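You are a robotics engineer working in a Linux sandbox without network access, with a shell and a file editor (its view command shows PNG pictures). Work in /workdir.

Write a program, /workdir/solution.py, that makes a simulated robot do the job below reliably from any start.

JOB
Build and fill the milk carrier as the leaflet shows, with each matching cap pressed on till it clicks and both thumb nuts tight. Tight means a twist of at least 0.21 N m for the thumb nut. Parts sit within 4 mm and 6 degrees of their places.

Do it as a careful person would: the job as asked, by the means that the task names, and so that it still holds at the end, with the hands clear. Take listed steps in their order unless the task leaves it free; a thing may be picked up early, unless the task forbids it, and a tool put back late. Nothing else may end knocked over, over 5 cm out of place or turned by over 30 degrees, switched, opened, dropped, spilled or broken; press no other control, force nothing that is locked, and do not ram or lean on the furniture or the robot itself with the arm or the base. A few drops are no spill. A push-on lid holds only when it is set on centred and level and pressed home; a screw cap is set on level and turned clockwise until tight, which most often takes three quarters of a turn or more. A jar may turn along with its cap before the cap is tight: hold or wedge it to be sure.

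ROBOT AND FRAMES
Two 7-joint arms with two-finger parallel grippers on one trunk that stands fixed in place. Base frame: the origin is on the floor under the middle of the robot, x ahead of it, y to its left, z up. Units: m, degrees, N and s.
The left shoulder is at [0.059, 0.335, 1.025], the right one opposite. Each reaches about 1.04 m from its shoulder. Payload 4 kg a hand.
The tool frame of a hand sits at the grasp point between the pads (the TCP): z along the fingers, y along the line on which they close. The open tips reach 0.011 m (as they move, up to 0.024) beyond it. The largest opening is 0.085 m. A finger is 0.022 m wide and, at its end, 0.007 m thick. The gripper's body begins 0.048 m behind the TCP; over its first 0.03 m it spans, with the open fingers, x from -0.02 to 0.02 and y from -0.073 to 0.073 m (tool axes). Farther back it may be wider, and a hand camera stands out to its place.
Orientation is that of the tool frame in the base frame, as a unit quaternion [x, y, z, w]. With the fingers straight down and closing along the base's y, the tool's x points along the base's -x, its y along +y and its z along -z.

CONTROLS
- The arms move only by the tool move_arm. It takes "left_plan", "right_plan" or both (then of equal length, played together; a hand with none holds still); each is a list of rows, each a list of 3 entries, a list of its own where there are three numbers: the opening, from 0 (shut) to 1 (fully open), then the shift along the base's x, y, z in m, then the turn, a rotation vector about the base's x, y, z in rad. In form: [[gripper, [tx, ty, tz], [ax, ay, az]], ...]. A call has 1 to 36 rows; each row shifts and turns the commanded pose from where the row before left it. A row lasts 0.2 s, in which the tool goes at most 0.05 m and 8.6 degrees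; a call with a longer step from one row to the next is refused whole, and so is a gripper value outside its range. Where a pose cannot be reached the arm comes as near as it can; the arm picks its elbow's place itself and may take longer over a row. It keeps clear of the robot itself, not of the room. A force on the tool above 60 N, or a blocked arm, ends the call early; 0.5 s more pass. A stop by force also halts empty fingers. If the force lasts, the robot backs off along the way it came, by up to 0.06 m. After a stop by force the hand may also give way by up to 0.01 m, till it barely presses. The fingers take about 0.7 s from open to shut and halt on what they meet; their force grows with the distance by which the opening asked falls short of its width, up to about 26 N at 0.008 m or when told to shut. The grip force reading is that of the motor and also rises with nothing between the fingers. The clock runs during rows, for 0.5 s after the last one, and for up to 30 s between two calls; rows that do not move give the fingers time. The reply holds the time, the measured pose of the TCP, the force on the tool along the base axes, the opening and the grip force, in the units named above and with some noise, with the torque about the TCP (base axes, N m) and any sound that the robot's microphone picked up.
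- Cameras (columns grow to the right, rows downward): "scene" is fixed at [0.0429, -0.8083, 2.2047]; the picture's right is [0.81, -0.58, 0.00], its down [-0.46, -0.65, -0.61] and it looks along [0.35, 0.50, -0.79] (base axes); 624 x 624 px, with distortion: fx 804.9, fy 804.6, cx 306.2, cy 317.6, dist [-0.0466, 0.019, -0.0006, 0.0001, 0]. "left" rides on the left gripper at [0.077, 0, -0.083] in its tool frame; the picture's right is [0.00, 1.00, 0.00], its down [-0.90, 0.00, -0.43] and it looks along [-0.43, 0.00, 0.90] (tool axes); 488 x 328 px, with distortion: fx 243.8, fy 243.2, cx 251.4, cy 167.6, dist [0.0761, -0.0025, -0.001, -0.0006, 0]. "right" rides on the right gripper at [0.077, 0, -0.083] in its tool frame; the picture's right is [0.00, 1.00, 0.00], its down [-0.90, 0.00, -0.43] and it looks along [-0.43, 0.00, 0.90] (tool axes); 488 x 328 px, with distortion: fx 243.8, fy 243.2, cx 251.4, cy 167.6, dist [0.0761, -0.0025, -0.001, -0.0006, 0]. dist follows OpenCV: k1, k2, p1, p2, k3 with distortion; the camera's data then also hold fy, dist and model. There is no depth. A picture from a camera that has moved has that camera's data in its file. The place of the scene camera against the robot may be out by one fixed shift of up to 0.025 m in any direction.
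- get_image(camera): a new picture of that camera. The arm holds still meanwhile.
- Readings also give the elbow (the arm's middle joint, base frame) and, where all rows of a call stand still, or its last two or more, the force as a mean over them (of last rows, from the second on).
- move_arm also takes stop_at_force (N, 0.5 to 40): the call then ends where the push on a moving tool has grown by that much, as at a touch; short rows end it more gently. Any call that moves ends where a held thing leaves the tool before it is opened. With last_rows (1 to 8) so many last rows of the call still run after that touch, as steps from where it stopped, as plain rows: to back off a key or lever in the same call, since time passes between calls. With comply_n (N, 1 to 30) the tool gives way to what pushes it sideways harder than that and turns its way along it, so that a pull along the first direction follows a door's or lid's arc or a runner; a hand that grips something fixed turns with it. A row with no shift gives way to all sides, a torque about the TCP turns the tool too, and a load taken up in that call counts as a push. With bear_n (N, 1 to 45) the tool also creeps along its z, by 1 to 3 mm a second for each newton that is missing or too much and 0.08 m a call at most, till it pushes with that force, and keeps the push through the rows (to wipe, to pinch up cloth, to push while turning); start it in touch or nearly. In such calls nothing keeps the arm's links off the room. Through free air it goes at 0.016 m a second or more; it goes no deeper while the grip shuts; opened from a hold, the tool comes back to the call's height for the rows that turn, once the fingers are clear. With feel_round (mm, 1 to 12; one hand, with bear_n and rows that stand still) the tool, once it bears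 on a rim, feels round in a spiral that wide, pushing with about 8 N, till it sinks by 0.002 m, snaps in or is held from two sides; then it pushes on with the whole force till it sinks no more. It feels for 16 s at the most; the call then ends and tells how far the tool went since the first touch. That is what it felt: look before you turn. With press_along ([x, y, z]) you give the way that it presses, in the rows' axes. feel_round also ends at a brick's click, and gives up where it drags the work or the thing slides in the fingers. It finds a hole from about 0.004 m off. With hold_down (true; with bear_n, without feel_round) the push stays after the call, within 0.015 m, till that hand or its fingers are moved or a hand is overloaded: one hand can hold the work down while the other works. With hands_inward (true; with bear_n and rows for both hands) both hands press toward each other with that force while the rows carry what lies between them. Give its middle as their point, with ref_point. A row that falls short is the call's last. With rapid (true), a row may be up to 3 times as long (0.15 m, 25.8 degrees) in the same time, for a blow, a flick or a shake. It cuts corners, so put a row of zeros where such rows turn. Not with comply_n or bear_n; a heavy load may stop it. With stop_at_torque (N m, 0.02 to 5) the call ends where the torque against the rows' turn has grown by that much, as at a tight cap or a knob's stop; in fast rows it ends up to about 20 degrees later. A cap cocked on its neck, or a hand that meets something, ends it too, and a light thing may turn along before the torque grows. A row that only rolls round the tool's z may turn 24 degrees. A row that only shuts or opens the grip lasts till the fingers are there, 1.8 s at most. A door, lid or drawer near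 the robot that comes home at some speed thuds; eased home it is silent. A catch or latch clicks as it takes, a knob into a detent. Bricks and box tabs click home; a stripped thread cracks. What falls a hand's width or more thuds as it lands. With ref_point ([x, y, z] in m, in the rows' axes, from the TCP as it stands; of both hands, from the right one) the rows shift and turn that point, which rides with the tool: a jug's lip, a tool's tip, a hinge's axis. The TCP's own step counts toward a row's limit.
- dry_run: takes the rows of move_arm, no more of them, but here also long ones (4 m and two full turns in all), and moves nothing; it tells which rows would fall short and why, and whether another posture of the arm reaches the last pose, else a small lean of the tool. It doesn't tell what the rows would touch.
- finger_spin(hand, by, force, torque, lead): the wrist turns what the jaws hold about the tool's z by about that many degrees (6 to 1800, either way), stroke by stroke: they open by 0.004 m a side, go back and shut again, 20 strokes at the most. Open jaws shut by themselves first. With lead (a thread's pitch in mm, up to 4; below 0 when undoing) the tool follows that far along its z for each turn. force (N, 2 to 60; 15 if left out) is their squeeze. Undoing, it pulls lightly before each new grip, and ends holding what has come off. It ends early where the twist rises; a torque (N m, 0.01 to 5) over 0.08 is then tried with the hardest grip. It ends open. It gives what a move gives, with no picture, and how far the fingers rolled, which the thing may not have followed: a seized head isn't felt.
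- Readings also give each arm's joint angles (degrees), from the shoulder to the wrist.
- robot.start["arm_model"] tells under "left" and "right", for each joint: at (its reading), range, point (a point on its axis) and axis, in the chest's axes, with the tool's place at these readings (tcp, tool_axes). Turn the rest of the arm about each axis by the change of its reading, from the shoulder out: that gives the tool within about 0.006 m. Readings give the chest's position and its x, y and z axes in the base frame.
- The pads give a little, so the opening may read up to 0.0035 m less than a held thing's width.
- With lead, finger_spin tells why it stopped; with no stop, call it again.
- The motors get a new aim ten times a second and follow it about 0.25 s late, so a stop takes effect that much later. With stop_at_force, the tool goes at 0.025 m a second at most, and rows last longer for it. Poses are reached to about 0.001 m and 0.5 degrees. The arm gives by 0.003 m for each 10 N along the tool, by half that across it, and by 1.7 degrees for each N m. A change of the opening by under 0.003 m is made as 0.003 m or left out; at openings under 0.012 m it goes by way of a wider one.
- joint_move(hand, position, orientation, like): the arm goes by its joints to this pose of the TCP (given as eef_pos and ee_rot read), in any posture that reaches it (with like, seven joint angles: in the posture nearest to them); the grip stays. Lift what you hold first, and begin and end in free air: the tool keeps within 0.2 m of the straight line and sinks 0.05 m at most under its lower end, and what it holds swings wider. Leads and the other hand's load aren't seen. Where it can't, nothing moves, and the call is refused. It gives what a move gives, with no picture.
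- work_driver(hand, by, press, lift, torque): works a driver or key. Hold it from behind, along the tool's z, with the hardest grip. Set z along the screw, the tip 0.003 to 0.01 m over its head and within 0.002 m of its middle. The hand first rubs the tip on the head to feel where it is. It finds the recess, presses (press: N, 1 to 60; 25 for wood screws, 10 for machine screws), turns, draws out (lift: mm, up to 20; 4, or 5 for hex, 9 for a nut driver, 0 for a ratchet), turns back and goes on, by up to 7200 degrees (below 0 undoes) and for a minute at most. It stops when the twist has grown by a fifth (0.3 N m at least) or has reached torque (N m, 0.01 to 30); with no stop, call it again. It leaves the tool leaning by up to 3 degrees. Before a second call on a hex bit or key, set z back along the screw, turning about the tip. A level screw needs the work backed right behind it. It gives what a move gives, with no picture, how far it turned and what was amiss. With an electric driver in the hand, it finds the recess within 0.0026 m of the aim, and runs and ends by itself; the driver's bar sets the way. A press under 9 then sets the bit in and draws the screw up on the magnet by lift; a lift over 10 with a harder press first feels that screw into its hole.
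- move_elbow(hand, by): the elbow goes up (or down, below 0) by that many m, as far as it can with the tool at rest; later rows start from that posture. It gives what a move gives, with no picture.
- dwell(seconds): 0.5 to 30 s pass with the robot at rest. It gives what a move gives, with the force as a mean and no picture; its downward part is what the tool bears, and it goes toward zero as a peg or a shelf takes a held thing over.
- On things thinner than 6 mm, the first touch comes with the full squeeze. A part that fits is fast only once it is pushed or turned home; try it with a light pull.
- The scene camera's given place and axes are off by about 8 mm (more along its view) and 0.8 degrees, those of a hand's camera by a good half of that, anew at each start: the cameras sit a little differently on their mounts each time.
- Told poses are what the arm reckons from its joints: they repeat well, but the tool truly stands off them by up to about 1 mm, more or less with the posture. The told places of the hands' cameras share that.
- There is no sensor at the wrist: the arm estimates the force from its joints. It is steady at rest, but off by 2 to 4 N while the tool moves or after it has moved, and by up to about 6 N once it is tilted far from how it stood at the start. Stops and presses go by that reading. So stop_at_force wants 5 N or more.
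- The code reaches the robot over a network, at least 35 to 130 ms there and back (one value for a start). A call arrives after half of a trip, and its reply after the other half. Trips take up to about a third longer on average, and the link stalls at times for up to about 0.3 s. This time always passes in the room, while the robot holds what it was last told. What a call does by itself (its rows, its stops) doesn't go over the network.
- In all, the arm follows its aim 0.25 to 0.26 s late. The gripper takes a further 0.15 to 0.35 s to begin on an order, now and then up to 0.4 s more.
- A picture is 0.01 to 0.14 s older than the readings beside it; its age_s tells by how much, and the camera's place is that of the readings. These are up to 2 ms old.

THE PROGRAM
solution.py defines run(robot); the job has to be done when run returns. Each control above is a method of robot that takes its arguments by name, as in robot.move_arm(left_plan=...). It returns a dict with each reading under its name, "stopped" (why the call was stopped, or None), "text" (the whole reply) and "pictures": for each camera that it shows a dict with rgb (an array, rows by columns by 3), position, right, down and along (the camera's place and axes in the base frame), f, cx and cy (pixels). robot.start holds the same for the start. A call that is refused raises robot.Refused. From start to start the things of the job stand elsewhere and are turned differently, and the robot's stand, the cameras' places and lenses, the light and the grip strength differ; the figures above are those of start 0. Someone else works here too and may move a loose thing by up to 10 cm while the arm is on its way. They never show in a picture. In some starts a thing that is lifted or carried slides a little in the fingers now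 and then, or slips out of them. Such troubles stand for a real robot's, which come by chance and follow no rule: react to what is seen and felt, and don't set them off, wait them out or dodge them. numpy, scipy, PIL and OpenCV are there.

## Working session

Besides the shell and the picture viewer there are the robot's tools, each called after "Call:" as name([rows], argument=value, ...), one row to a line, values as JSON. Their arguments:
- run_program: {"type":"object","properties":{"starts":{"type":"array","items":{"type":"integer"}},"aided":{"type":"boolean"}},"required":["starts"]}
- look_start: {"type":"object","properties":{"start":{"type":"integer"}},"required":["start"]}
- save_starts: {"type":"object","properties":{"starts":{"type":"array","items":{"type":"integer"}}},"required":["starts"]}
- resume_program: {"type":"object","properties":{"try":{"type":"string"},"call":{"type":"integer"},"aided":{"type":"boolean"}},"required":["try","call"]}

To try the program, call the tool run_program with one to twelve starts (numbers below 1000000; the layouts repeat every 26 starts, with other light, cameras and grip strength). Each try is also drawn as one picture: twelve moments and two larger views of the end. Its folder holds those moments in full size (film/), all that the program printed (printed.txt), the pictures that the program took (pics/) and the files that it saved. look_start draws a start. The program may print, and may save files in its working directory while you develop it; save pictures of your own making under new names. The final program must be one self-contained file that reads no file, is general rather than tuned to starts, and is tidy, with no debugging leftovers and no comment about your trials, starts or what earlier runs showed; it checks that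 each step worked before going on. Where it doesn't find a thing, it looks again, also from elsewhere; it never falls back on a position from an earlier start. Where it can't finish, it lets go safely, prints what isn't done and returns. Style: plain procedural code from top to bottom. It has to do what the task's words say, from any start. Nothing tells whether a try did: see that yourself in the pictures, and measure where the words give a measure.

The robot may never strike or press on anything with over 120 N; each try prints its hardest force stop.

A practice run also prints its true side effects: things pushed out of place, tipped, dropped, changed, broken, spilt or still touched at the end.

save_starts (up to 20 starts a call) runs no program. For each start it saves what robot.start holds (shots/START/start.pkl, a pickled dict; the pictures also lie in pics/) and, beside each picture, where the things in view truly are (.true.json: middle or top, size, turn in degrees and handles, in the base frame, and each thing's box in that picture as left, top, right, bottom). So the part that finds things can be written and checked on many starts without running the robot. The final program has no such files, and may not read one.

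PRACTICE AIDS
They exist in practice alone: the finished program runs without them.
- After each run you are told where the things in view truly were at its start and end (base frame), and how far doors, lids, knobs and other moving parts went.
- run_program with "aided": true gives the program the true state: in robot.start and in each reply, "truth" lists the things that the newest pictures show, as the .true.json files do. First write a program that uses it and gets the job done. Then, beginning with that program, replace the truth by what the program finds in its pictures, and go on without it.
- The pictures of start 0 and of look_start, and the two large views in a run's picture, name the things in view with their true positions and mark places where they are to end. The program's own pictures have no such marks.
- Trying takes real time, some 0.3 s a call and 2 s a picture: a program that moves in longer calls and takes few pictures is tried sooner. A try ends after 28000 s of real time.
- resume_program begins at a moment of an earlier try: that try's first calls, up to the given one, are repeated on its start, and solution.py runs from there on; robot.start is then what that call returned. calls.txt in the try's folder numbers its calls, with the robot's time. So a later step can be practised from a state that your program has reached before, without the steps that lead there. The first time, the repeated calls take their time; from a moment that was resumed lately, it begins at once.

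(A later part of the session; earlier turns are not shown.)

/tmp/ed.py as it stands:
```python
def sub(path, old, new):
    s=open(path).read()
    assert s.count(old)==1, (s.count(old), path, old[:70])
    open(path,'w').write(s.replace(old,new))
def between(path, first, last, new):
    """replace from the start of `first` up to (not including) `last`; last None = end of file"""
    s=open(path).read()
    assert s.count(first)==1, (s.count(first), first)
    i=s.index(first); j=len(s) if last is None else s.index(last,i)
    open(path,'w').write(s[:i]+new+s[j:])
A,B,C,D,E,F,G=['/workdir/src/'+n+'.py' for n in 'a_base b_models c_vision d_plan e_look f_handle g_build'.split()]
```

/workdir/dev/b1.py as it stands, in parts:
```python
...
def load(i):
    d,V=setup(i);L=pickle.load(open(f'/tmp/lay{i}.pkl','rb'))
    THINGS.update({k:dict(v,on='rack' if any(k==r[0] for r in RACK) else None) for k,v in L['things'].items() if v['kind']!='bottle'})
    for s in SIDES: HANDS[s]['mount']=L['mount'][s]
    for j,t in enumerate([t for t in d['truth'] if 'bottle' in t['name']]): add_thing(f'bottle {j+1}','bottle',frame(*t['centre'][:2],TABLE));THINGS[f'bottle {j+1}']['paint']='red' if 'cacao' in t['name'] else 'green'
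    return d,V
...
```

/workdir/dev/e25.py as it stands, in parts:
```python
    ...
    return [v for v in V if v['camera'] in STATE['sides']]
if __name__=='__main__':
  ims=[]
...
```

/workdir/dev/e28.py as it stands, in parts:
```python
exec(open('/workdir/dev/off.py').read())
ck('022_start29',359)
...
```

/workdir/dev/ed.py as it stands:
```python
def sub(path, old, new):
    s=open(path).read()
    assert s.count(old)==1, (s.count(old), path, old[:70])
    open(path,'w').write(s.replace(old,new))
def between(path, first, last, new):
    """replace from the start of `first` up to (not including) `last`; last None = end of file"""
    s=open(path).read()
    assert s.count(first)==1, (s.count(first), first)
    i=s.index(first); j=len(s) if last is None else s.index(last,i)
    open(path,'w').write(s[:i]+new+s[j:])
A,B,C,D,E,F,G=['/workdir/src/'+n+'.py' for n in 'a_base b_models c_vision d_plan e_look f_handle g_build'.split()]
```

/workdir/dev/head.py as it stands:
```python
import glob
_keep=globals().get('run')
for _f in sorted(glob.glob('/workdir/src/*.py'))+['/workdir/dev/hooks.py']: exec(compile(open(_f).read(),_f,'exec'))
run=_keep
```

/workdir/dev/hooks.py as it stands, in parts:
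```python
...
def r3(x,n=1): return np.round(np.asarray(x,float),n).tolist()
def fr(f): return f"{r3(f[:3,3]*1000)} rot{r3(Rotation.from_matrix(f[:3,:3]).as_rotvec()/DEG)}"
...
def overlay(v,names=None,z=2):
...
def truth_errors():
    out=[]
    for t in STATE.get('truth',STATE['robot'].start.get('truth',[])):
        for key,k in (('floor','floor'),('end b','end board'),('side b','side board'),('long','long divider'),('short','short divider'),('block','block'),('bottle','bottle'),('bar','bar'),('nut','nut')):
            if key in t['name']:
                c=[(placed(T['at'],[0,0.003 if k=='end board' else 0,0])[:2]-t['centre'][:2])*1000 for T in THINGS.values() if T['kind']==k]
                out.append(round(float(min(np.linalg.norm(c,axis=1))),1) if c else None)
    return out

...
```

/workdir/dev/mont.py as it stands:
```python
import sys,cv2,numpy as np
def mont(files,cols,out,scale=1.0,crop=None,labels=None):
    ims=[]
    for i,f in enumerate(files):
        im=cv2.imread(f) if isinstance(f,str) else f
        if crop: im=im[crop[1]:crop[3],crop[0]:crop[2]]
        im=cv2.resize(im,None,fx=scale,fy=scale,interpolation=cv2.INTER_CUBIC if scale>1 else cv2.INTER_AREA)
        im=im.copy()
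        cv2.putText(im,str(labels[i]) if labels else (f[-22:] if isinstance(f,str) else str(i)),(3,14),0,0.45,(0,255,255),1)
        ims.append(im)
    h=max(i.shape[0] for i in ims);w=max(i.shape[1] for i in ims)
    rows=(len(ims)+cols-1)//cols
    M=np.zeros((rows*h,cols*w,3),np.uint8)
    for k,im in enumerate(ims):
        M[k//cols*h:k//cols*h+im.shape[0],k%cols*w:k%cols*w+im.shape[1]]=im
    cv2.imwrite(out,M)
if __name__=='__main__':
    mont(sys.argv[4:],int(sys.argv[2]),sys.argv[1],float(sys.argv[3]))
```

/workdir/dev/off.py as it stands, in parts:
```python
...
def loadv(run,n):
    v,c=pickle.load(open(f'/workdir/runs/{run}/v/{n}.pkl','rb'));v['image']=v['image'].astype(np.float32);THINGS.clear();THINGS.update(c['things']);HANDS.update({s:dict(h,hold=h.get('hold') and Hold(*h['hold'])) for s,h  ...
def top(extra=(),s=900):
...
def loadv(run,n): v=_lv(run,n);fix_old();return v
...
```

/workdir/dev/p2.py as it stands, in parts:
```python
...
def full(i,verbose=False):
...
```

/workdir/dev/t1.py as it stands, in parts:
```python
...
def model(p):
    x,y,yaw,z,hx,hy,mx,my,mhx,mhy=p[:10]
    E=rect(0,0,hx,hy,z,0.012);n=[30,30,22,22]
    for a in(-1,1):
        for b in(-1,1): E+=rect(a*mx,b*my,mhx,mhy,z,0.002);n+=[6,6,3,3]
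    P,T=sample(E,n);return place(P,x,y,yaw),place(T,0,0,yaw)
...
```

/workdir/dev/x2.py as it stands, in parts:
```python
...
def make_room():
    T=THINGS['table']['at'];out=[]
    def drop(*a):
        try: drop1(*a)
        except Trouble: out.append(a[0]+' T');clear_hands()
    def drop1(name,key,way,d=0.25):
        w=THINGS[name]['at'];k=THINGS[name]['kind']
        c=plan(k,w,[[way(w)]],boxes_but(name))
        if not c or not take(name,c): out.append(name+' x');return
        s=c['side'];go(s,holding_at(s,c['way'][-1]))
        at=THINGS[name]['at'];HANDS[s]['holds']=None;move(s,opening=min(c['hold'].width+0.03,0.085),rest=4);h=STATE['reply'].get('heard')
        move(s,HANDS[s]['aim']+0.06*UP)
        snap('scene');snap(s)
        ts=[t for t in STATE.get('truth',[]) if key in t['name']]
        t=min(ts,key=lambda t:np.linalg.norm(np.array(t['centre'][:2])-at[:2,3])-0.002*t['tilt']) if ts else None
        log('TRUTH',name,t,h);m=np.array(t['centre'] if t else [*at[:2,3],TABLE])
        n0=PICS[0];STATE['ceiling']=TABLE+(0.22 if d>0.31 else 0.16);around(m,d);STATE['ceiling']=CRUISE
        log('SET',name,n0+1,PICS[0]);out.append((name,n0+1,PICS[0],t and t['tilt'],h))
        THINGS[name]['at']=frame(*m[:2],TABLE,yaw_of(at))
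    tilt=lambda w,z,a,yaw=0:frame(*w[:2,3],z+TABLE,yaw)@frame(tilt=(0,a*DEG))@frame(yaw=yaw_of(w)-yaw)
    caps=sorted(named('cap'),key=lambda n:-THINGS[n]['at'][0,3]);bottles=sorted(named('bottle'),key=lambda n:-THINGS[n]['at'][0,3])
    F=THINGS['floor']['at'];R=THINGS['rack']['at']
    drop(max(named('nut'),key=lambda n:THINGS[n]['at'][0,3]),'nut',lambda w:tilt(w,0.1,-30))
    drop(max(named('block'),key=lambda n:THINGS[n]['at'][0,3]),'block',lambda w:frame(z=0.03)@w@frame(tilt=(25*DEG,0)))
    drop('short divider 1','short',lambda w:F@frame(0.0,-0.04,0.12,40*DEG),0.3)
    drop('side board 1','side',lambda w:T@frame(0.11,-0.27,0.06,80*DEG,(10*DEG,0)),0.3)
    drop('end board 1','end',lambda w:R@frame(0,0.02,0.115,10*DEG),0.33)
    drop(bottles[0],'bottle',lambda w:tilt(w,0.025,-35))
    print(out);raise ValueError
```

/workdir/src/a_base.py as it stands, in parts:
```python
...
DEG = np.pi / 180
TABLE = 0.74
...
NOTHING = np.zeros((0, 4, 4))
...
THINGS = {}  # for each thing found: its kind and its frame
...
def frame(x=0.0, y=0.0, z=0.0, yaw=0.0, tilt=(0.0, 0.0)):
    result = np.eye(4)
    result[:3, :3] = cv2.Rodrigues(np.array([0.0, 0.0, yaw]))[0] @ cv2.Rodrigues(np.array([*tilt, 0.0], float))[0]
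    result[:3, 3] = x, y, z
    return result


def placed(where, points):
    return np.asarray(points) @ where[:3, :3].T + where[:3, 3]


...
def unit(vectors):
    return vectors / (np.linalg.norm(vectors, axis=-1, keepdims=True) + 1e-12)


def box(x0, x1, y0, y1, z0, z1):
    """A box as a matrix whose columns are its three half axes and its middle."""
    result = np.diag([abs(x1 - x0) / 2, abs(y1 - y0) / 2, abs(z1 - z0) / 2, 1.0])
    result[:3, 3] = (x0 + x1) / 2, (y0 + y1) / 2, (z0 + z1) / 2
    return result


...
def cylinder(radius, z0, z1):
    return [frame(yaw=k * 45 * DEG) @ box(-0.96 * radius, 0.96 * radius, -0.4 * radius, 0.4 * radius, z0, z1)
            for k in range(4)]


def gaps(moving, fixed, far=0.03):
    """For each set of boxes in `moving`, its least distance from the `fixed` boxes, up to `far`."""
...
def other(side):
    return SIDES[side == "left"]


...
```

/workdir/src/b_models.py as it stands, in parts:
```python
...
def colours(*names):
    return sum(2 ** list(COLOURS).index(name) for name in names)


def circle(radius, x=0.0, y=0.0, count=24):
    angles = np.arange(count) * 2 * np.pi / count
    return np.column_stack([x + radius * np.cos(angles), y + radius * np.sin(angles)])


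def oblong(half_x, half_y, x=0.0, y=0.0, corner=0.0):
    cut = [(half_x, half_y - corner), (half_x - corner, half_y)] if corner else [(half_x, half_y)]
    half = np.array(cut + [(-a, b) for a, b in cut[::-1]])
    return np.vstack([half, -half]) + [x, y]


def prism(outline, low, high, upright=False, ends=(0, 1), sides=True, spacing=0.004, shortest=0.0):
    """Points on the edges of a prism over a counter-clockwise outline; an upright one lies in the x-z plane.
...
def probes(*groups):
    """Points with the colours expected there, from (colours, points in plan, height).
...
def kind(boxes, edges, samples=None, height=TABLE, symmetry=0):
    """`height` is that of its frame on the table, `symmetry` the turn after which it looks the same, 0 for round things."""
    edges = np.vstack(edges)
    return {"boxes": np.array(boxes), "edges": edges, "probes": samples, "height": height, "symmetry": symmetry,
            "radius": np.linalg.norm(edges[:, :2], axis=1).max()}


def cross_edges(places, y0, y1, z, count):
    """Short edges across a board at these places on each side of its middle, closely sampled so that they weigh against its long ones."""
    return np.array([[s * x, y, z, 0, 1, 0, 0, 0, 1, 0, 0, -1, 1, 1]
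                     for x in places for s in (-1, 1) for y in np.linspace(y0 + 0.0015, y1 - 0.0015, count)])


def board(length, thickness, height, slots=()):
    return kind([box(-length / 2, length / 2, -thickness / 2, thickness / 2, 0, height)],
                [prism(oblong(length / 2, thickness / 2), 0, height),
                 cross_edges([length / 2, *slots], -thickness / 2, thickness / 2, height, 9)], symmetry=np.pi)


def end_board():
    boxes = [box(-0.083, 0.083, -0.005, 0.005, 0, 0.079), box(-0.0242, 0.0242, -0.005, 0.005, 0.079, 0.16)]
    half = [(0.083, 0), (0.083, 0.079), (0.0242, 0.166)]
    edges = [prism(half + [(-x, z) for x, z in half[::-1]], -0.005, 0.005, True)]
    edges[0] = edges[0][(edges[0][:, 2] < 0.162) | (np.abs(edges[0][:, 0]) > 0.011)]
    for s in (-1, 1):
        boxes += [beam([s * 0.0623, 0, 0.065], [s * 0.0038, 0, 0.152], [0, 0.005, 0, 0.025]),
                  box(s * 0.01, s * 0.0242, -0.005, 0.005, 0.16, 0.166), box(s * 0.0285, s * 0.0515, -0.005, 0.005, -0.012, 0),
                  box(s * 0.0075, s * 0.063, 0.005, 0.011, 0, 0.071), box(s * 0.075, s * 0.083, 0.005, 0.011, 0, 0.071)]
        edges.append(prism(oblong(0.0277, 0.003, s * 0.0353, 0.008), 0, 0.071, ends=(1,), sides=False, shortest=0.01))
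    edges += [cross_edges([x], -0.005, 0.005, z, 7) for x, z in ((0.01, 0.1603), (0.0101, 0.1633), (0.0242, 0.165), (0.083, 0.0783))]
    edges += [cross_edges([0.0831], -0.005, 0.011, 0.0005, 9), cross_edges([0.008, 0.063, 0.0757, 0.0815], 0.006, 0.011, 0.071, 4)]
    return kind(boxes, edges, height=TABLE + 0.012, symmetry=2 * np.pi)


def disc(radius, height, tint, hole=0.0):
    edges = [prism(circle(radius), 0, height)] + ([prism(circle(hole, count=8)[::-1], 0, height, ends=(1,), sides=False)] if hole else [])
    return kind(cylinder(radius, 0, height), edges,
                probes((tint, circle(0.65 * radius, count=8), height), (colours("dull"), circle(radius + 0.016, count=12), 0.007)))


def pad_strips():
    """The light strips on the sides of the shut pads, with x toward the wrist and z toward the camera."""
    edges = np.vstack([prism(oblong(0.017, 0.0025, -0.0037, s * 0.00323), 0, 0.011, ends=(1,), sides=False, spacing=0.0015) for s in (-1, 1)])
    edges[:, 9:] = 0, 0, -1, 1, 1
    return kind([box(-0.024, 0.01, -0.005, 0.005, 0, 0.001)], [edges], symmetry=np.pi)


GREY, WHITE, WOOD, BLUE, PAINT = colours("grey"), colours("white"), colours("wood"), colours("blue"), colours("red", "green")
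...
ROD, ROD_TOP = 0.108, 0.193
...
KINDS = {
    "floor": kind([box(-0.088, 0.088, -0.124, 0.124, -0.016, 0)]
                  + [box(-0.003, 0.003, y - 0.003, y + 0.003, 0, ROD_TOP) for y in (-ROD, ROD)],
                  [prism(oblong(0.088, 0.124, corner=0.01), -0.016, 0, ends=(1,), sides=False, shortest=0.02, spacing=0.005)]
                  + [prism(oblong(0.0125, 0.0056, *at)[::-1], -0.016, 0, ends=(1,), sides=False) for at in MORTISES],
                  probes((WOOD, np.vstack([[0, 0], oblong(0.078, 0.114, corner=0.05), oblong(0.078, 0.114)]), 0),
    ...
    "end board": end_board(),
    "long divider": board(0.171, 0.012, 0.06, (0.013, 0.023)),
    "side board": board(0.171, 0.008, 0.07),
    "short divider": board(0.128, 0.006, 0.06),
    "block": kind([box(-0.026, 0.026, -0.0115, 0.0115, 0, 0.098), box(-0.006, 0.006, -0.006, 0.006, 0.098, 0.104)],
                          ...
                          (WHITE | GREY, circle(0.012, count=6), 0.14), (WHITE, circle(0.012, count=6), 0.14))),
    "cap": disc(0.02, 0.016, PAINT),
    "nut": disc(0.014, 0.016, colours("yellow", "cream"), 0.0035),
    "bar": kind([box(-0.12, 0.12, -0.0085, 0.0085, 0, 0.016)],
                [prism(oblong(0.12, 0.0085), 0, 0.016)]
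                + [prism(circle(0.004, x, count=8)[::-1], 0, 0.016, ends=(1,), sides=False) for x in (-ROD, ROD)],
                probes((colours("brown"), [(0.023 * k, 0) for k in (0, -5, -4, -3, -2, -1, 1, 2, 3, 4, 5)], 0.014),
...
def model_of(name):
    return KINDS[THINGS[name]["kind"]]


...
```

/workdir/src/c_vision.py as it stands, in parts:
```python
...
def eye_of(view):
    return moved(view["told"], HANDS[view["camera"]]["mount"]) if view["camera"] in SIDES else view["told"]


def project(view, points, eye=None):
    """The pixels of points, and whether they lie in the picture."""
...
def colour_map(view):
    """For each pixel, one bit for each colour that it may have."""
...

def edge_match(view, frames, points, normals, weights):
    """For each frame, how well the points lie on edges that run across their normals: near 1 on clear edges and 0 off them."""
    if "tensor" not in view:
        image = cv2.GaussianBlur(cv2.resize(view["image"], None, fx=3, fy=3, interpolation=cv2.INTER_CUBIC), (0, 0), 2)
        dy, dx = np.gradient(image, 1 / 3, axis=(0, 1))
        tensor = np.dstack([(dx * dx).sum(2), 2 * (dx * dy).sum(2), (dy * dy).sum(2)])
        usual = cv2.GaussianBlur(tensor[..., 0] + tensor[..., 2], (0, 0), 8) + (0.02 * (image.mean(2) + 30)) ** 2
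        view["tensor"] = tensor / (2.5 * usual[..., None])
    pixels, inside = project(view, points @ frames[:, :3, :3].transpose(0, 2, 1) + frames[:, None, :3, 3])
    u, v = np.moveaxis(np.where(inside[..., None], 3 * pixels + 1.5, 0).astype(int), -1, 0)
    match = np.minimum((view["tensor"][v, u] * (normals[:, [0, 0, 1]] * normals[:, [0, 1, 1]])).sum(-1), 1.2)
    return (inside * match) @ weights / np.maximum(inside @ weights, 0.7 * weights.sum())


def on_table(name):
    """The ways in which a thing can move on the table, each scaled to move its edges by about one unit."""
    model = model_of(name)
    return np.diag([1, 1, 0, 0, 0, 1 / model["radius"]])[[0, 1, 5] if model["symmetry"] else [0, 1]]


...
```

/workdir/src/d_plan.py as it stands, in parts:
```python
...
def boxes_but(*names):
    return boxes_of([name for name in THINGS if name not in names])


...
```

View /tmp/m.png

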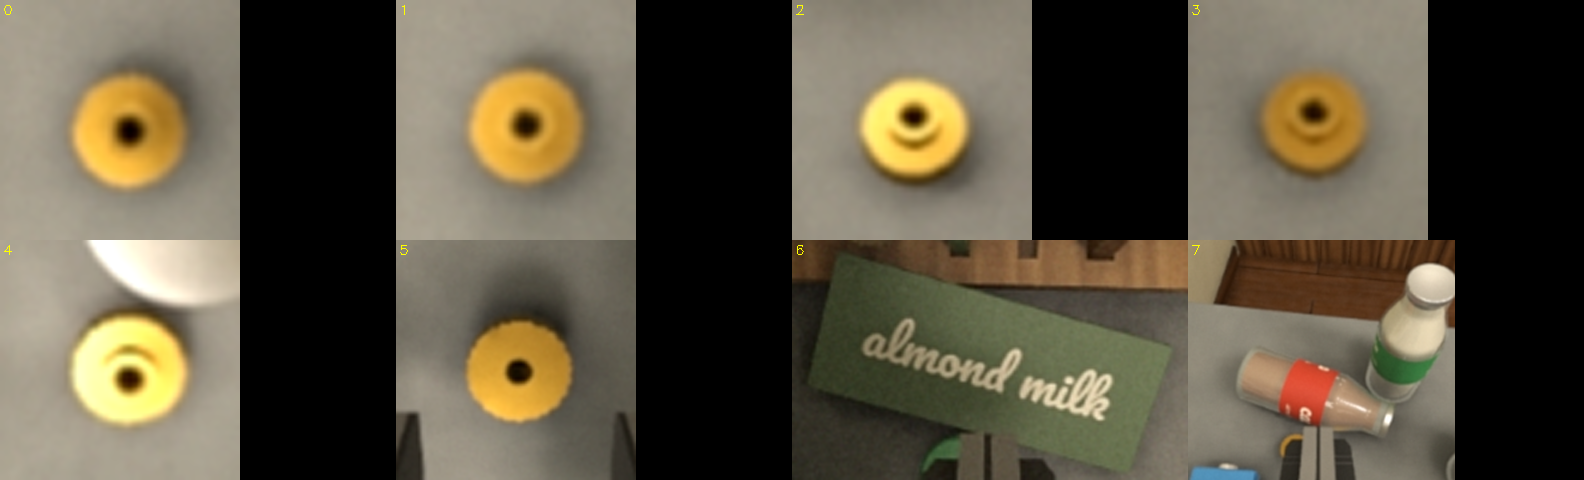

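```bash
cd /workdir
python3 - <<'E'
exec(open('/workdir/dev/ed.py').read())
between(B,'def board(length','def end_board','''def board(length, thickness, height, slots=(), top=()):
    """A plain board, with slots given as (left, right, mouth, end) and with the places of the short edges across its top."""
    edges = [prism(oblong(length / 2, thickness / 2), 0, height), cross_edges([length / 2, *top], -thickness / 2, thickness / 2, height, 9)]
    for left, right, mouth, end in slots:
        slot = prism(oblong((right - left) / 2, abs(end - mouth) / 2, (left + right) / 2, (mouth + end) / 2)[::-1], -thickness / 2, thickness / 2, True, sides=False, spacing=0.002)
        edges[0] = edges[0][(np.abs(edges[0][:, 2] - mouth) > 1e-4) | (edges[0][:, 0] < left) | (edges[0][:, 0] > right)]
        edges.append(slot[np.abs(slot[:, 2] - mouth) > 0.003])
    return kind([box(-length / 2, length / 2, -thickness / 2, thickness / 2, 0, height)], edges, symmetry=np.pi)


''')
between(B,'def disc(','def pad_strips','''def bore(radius, low, high, count=8):
    """The rims of a round hole, as far as they can be seen from its two ends."""
    return prism(circle(radius, count=count)[::-1], low, high, sides=False)


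def disc(radius, tint, boxes, edges):
    return kind(boxes, edges, probes((tint, circle(0.65 * radius, count=8), 0.016), (colours("dull"), circle(radius + 0.016, count=12), 0.007)))


''')
sub(B,'''"long divider": board(0.171, 0.012, 0.06, (0.013, 0.023)),''','''"long divider": board(0.171, 0.012, 0.06, [(x - 0.0035, x + 0.0035, 0.06, 0.03) for x in (-0.018, 0.018)], (0.013, 0.023)),''')
sub(B,'''board(0.128, 0.006, 0.06),''','''board(0.128, 0.006, 0.06, [(-0.0065, 0.0065, 0, 0.03)]),''')
sub(B,'''    "cap": disc(0.02, 0.016, PAINT),
    "nut": disc(0.014, 0.016, colours("yellow", "cream"), 0.0035),
''','''    "cap": disc(0.02, PAINT, cylinder(0.02, 0, 0.016), [prism(circle(0.02), 0, 0.016), bore(0.0175, 0, 0.014, 24)[::2]]),
    "nut": disc(0.014, colours("yellow", "cream"), cylinder(0.014, 0.006, 0.016) + cylinder(0.007, 0, 0.006),
                [prism(circle(0.014), 0.006, 0.016), prism(circle(0.007, count=16), 0, 0.006, ends=(0,)), bore(0.0035, 0, 0.016)]),
''')
sub(B,'''                [prism(oblong(0.12, 0.0085), 0, 0.016)]
                + [prism(circle(0.004, x, count=8)[::-1], 0, 0.016, ends=(1,), sides=False) for x in (-ROD, ROD)],''','''                [prism(oblong(0.12, 0.0085), 0, 0.016)] + [bore(0.004, 0, 0.016) + np.eye(14)[0] * x for x in (-ROD, ROD)],''')
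E
cat > src/c_wvision2.py <<'E'


# ---------------------------------------------------------------- finding a thing however it lies

def rays_of(view, pixels):
    fx, fy, cx, cy, *lens = view["lens"]
    flat = cv2.undistortPoints(np.reshape(pixels, (-1, 1, 2)).astype(float), np.array([[fx, 0, cx], [0, fy, cy], [0, 0, 1]]), np.array(lens))
    return unit(np.dstack([flat, np.ones((len(flat), 1))]) @ eye_of(view)[:3, :3].T).reshape(*np.shape(pixels)[:-1], 3)


def with_depths(view, boxes):
    """The view with each pixel's distance to the nearest of these boxes or of the fingers."""
    eye, rays = eye_of(view)[:3, 3], rays_of(view, np.indices(view["image"].shape[1::-1]).T[::2, ::2])
    depths = np.full(rays.shape[:2], 9.0)
    for inverse in np.linalg.inv(np.concatenate([boxes, view["hand"]])):
        start, step = placed(inverse, eye), rays @ inverse[:3, :3].T + 1e-12
        near, far = ((-np.sign(step) - start) / step).max(2), ((np.sign(step) - start) / step).min(2)
        depths = np.where((0 < near) & (near < far), np.minimum(depths, near), depths)
    return dict(view, depths=cv2.erode(depths, np.ones((2, 2))))


def in_sight(view, points):
    """The pixels of points, and whether they lie in the picture with nothing known in front of them."""
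    pixels, inside = project(view, points)
    pixels = np.where(inside[..., None], pixels, 0)
    u, v = np.moveaxis((pixels / 2).astype(int), -1, 0)
    return pixels, inside & (np.linalg.norm(points - eye_of(view)[:3, 3], axis=-1) < view["depths"][v, u] + 0.005)


def on_edges(view, points, along):
    """How well points lie on edges of the picture that run along their directions, and whether they are in sight."""
    pixels, seen = in_sight(view, points)
    tangent = unit(project(view, points + 0.001 * along)[0] - pixels)
    return edge_strength(view, pixels, tangent[..., ::-1] * [-1, 1]), seen


def has_colour(view, points, tint):
    pixels, seen = in_sight(view, points)
    u, v = np.moveaxis((pixels + 0.5).astype(int), -1, 0)
    return seen & (colour_map(view)[v, u] & tint > 0), seen


def lines_in(view):
    """The rays to the two ends of each straight edge in a picture."""
    large = cv2.resize(view["image"], None, fx=2, fy=2, interpolation=cv2.INTER_CUBIC)
    found = [cv2.createLineSegmentDetector().detect(np.clip(16 * np.sqrt(np.abs(large[..., k])), 0, 255).astype(np.uint8))[0] for k in (0, 2)]
    ends = np.concatenate([lines.reshape(-1, 2, 2) for lines in found if lines is not None]) / 2 - 0.25
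    return rays_of(view, ends[np.linalg.norm(ends[:, 0] - ends[:, 1], axis=1) > 12])


def stray_edges(views, middle, radius, known):
    """The straight edges in space, best first, that several views show around a place and that lie on nothing known."""
    found = []
    for (a, rays_a), (b, rays_b) in itertools.permutations([(eye_of(view)[:3, 3], lines_in(view)) for view in views], 2):
        planes = unit(np.cross(rays_b[:, 0], rays_b[:, 1]))
        ends = a + rays_a[:, None] * ((planes @ (b - a))[:, None] / (np.einsum("iek,jk->ije", rays_a, planes) + 1e-12))[..., None]
        centres = ends.mean(2)
        within = (unit(centres - b) @ np.ones(3) < 9) & ((unit(centres - b)[:, :, None] * rays_b).sum(-1).min(2) > (rays_b[:, 0] * rays_b[:, 1]).sum(1))
        steep = np.abs(unit(np.cross(rays_a[:, 0], rays_a[:, 1])) @ planes.T) < 0.98
        near = (np.linalg.norm((centres - middle)[..., :2], axis=2) < radius) & (np.abs(ends[..., 2] - TABLE - 0.135).max(2) < 0.135)
        found.append(ends[within & steep & near & (np.linalg.norm(ends[:, :, 0] - ends[:, :, 1], axis=2) < 0.25)])
    ends = np.concatenate(found)
    steps = ends[:, 1:] - ends[:, :1]
    points = ends[:, :1] + np.linspace(0.05, 0.95, 10)[:, None] * steps
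    looks = [on_edges(view, points, unit(steps)) for view in views]
    merit = sum(((match - 0.45) * seen).mean(1) for match, seen in looks) * np.linalg.norm(steps[:, 0], axis=1) ** 0.5
    best = np.argsort(-merit)[:1500]
    dots = np.tile(box(0, 1e-5, 0, 1e-5, 0, 1e-5), (len(best), 3, 1, 1))
    dots[..., :3, 3] = points[best][:, [1, 5, 8]]
    best, kept = best[(gaps(dots.reshape(-1, 1, 4, 4), known).reshape(-1, 3) > 0.0025).sum(1) > 1], []
    for i in best:
        if len(kept) < 24 and all(np.linalg.norm(np.cross(ends[i] - other[0], unit(other[1] - other[0])), axis=1).max() > 0.003 for other in kept):
            kept.append(ends[i])
    return kept


def frames_on_edges(model, edges):
    """Frames that put a thing's edge on one of these, and a face next to it through another one."""
    rows, found = model["edges"], [NOTHING]
    own = np.tile(np.eye(4), (4, len(rows), 1, 1))
    for k, (sign, face) in enumerate(itertools.product((-1, 1), (6, 9))):
        along, normal = sign * rows[:, 3:6], rows[:, face:face + 3]
        own[k, :, :3] = np.stack([along, np.cross(normal, along), normal, rows[:, :3]], -1)
    own = own.reshape(-1, 4, 4)
    for first, second in itertools.permutations(edges, 2):
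        along, between_them = unit(first[1] - first[0]), second - first.mean(0)
        normal = np.cross(along, between_them)
        normal = normal[np.argmax(np.linalg.norm(normal, axis=1))]
        if np.linalg.norm(normal) > 0.012 and np.abs(between_them @ unit(normal)).max() < 0.004:
            for normal in (unit(normal), -unit(normal)):
                pair = np.eye(4)
                pair[:3] = np.column_stack([along, np.cross(normal, along), normal, first.mean(0)])
                ends = own[:, :3] @ np.linalg.inv(pair) @ np.vstack([np.vstack([first, second]).T, np.ones(4)])
                fits = ((ends > rows[:, :3].min(0)[:, None] - 0.003) & (ends < rows[:, :3].max(0)[:, None] + 0.003)).all((1, 2))
                found.append(pair @ np.linalg.inv(own[fits]) if normal[2] > -0.3 else NOTHING)
    return np.concatenate(found)


def frames_on_colour(model, tint, views, middle, radius, dice):
    """Frames, turned at random, that put the heart of a thing's painted part where the views show its colour."""
    points = np.mgrid[-radius:radius:0.005, -radius:radius:0.005, 0.005:0.22:0.005].reshape(3, -1).T + [*middle[:2], TABLE]
    hits, shown = np.sum([has_colour(view, points, tint) for view in views], axis=0)
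    points = points[(hits > 1) & (hits > 0.7 * shown)]
    frames = np.tile(np.eye(4), (30000 if len(points) else 0, 1, 1))
    if len(points):
        frames[:, :3, :3] = Rotation.from_quat(dice.normal(size=(len(frames), 4))).as_matrix()
        frames[:, :3, 3] = dice.choice(points, len(frames)) - frames[:, :3, :3] @ model["painted"].mean(0)
    return frames


def likeness(model, tint, views, frames, count):
    """For each frame, by how much the edges that the thing would show outweigh those that are missing, and its colour too."""
    rows = model["edges"][np.linspace(0, len(model["edges"]) - 1, min(count, len(model["edges"]))).astype(int)]
    axes, merit = frames[:, :3, :3].transpose(0, 2, 1), np.zeros(len(frames))
    points, along, first, second = (rows[:, k:k + 3] @ axes for k in (0, 3, 6, 9))
    points += frames[:, None, :3, 3]
    for view in views:
        sight = eye_of(view)[:3, 3] - points
        first_shows, second_shows = (first * sight).sum(2) > 0, (second * sight).sum(2) > 0
        shows = np.where((rows[:, 6:9] * rows[:, 9:12]).sum(1) < 0.87, first_shows | second_shows, first_shows ^ second_shows)
        match, seen = on_edges(view, points, along)
        merit += ((match - 0.25) * (shows & seen)).mean(1)
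        if tint:
            hits, seen = has_colour(view, model["painted"] @ axes + frames[:, None, :3, 3], tint)
            merit += 0.5 * (hits - 0.8 * seen).mean(1)
    return merit


def likeliest(model, tint, views, frames, known, dice):
    """A few distinct frames for a thing, bred from these by keeping the likeliest that rest on something and stirring them."""
    heart = frame(*model["edges"][:, :3].mean(0))
    size = np.linalg.norm(model["edges"][:, :3] - heart[:3, 3], axis=1).max()
    for spread in (0.004, 0.003, 0.002, 0.0015, 0.001, 0.0007, 0):
        merit = np.concatenate([likeness(model, tint, views, some, 60 if len(frames) > 5000 else 130) for some in np.array_split(frames, 1 + len(frames) // 2000)])
        best = np.argsort(-merit)[:1500]
        frames, merit = frames[best], merit[best] - 60 * np.maximum(np.abs(gaps(frames[best, None] @ model["boxes"], known)) - 0.002 - spread, 0)
        cells = np.round(((frames @ heart)[:, :3] * [0, 0, size, 1]).reshape(-1, 12) / (0.012 if spread == 0 else 0.004))
        order = np.argsort(-merit)
        frames = frames[order[np.sort(np.unique(cells[order], axis=0, return_index=True)[1])][:150 if spread else 5]]
        if spread:
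            stirs = np.tile(np.eye(4), (len(frames), 20, 1, 1))
            stirs[:, 1:, :3, :3] = Rotation.from_rotvec(dice.normal(size=(len(frames) * 19, 3)) * spread / size).as_matrix().reshape(-1, 19, 3, 3)
            stirs[:, 1:, :3, 3] = dice.normal(size=(len(frames), 19, 3)) * spread / 2
            frames = (frames[:, None] @ heart @ stirs @ np.linalg.inv(heart)).reshape(-1, 4, 4)
    return frames
E
python3 - <<'E'
exec(open('/workdir/dev/ed.py').read())
between(C,'def edge_match(','def on_table','''def edge_strength(view, pixels, normals):
    """How well pixels lie on edges that run across these normals: near 1 on clear edges and 0 off them."""
    if "tensor" not in view:
        image = cv2.GaussianBlur(cv2.resize(view["image"], None, fx=3, fy=3, interpolation=cv2.INTER_CUBIC), (0, 0), 2)
        dy, dx = np.gradient(image, 1 / 3, axis=(0, 1))
        tensor = np.dstack([(dx * dx).sum(2), 2 * (dx * dy).sum(2), (dy * dy).sum(2)])
        usual = cv2.GaussianBlur(tensor[..., 0] + tensor[..., 2], (0, 0), 8) + (0.02 * (image.mean(2) + 30)) ** 2
        view["tensor"] = tensor / (2.5 * usual[..., None])
    u, v = np.moveaxis((3 * pixels + 1.5).astype(int), -1, 0)
    return np.minimum((view["tensor"][v, u] * (normals[..., [0, 0, 1]] * normals[..., [0, 1, 1]])).sum(-1), 1.2)


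def edge_match(view, frames, points, normals, weights):
    """For each frame, the weighted mean edge strength at a thing's points."""
    pixels, inside = project(view, points @ frames[:, :3, :3].transpose(0, 2, 1) + frames[:, None, :3, 3])
    return (inside * edge_strength(view, pixels * inside[..., None], normals)) @ weights / np.maximum(inside @ weights, 0.7 * weights.sum())


''')
E
cat > dev/fd.py <<'E'
import sys;ARG=sys.argv[1:];exec(open('/workdir/dev/off.py').read())
SETS={'long':('025_start78',[42,43,44,47],'long divider'),'capA':('027_start79',range(39,44),'cap 1'),'capB':('027_start79',range(48,53),'cap 2'),
 'nut':('029_start79',range(39,44),'nut 1'),'block':('029_start79',range(48,53),'block 1'),'short':('029_start79',range(57,62),'short divider 1'),
 'side':('029_start79',range(66,71),'side board 1'),'end':('029_start79',range(74,79),'end board 1'),'bottle':('029_start79',range(82,87),'bottle 2')}
def pts(r,z0,z1): return np.array([[*p,z] for p in circle(r,count=8) for z in (z0,z1)])
KINDS['cap']['painted']=pts(.016,.003,.013);KINDS['nut']['painted']=pts(.0115,.008,.014);KINDS['bottle']['painted']=pts(.021,.05,.077)
KINDS['block']['painted']=np.array([[*p,z] for p in oblong(.022,.009) for z in (.005,.035,.065,.094)])
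FOUND={}
try: FOUND=pickle.load(open('/tmp/found.pkl','rb'))
except Exception: pass
def setup(key):
    run,ns,name=SETS[key];V=[loadv(run,n) for n in ns];loadv(run,ns[0])
    for k in list(SETS)[:list(SETS).index(key)]:
        if SETS[k][0]==run and k in FOUND: THINGS[SETS[k][2]]['at']=FOUND[k]
    return V,name
def crop(v,name,z=2,r=90):
    c=project(v,placed(THINGS[name]['at'],model_of(name)['edges'][:,:3].mean(0)))[0]
    r=int(np.clip(1.3*244*np.ptp(model_of(name)['edges'][:,:3],axis=0).max()/2/np.linalg.norm(eye_of(v)[:3,3]-THINGS[name]['at'][:3,3]),22,110));z=max(1,round(130/r))
    im=cv2.copyMakeBorder(overlay(v,[name],z),*[r*z]*4,0);x,y=(np.clip(c,0,[487,327])*z).astype(int)
    return cv2.resize(im[y:y+2*r*z,x:x+2*r*z],(260,260))
if __name__=='__main__':
  ims=[]
  for key in ARG or SETS:
    V,name=setup(key);t=time.process_time();model=model_of(name);known=boxes_but(name);mid=THINGS[name]['at'][:3,3];dice=np.random.default_rng(0)
    V=[with_depths(v,known) for v in V];t1=time.process_time()-t
    tint={'cap':colours(THINGS[name].get('paint') or 'red'),'bottle':colours(THINGS[name].get('paint') or 'red'),'block':BLUE,'nut':colours('yellow','cream')}.get(THINGS[name]['kind'],0)
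    if tint: F=frames_on_colour(model,tint,V,mid,0.2,dice)
    else: E=stray_edges(V,mid,0.25,known);F=frames_on_edges(model,E)
    t2=time.process_time()-t;n=len(F);F=likeliest(model,tint,V,F,known,dice);t3=time.process_time()-t
    print(key,n,'%.0f %.0f %.0f'%(t1,t2,t3),r3(likeness(model,tint,V,F,999),2),fr(F[0]),'tilt',r3(np.arccos(F[0][2,2])/DEG))
    THINGS[name]['at']=FOUND[key]=F[0];ims+=[crop(v,name) for v in V[:3]]
  pickle.dump(FOUND,open('/tmp/found.pkl','wb'));mont(ims,6,'/tmp/m.png',1)
E
OMP_NUM_THREADS=1 python3 dev/fd.py
```

```text
long 2614 4 8 13 [0.49, 0.44, 0.46, 0.43, 0.44] [754.0, 314.8, 758.8] rot[4.0, 0.2, -1.5] tilt 4.0
capA 30000 5 5 18 [1.06, 0.9, 0.94, 0.9, 0.85] [634.1, 232.4, 764.7] rot[-40.4, 132.5, -24.2] tilt 136.1
capB 30000 4 5 18 [1.07, 1.0, 0.94, 0.91, 0.92] [616.8, 264.8, 758.2] rot[174.9, -19.0, 9.6] tilt 172.7
nut 30000 4 5 18 [1.5, 1.42, 1.39, 1.36, 1.3] [729.5, -318.1, 755.9] rot[-85.2, -157.2, -12.6] tilt 171.9
block 30000 4 5 20 [1.24, 1.1, 0.95, 0.95, 0.97] [781.4, -189.2, 755.4] rot[-4.8, 128.0, -125.5] tilt 91.2
short 1824 5 11 18 [1.84, 1.76, 1.73, 1.73, 1.7] [584.2, -38.2, 760.9] rot[89.0, 27.8, 28.6] tilt 92.0
side 2524 5 8 16 [1.51, 1.45, 1.44, 1.4, 1.42] [582.9, 311.8, 745.8] rot[-48.6, 73.8, -87.3] tilt 77.9
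end 14266 5 8 21 [0.47, 0.47, 0.49, 0.43, 0.42] [797.2, 173.1, 843.1] rot[-14.5, -85.1, 5.7] tilt 86.2
bottle 30000 4 5 33 [0.71, 0.66, 0.65, 0.65, 0.61] [784.9, -382.5, 770.9] rot[-37.4, -85.1, 13.5] tilt 92.6
```

View /tmp/m.png

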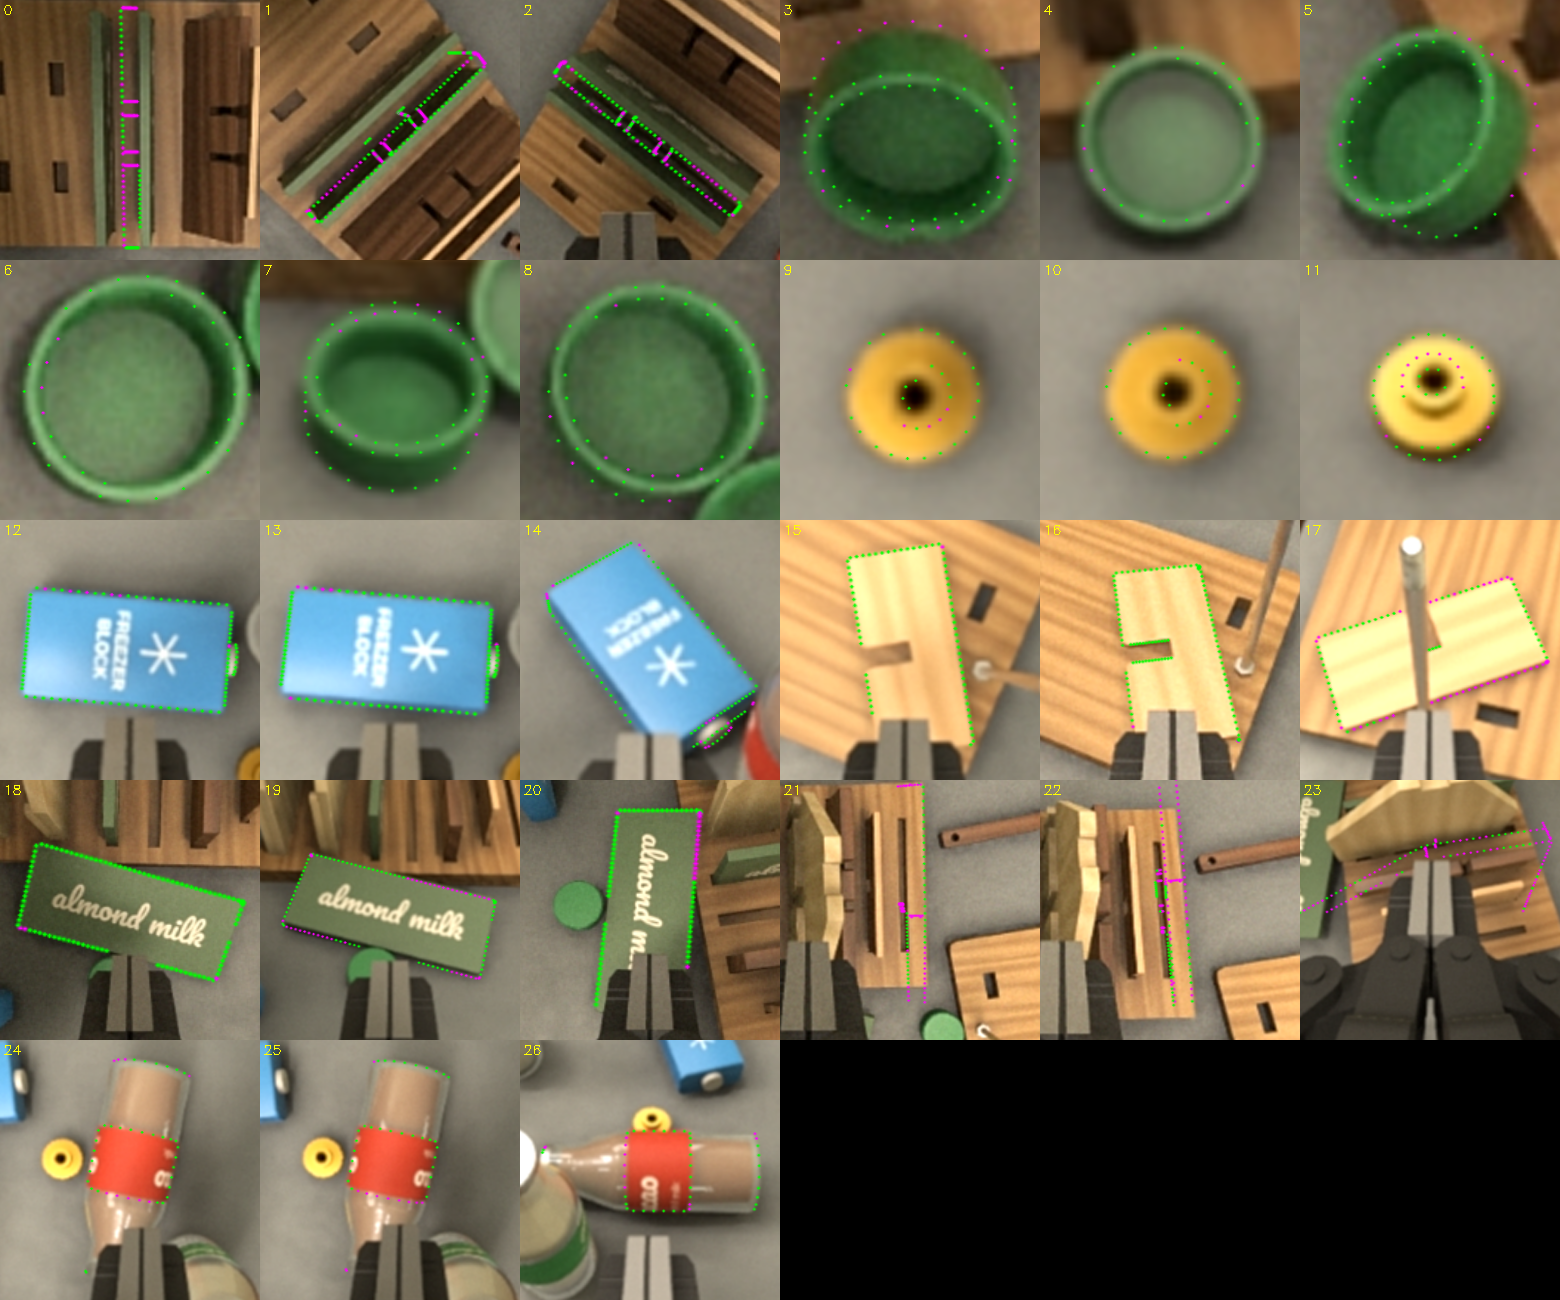

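```bash
cd /workdir; cat > dev/fe.py <<'E'
__name__='x';exec(open('/workdir/dev/fd.py').read())
ims=[]
for key in ARG:
    V,name=setup(key);known=boxes_but(name);mid=THINGS[name]['at'][:3,3];V=[with_depths(v,known) for v in V]
    E=stray_edges(V,mid,0.25,known);print(key,[v['camera'] for v in V],[len(lines_in(v)) for v in V])
    for v in V[:4]:
        im=cv2.resize(np.clip(v['image'][:,:,::-1]*1.2,0,255).astype(np.uint8),None,fx=2,fy=2,interpolation=cv2.INTER_CUBIC)
        for i,e in enumerate(E):
            p=(project(v,e)[0]*2+.5).astype(int);cv2.line(im,tuple(p[0].tolist()),tuple(p[1].tolist()),(0,255,255) if i<12 else (255,0,255),1,cv2.LINE_AA)
        c=np.clip((project(v,np.array([*mid[:2],0.8]))[0]*2).astype(int),190,[976-190,656-190]);ims.append(im[c[1]-190:c[1]+190,c[0]-190:c[0]+190])
mont(ims,4,'/tmp/m.png',1)
E
OMP_NUM_THREADS=1 python3 dev/fe.py long end
```

```text
long ['left', 'left', 'left', 'left'] [355, 487, 315, 344]
end ['left', 'left', 'right', 'left', 'left'] [282, 291, 165, 295, 269]
```

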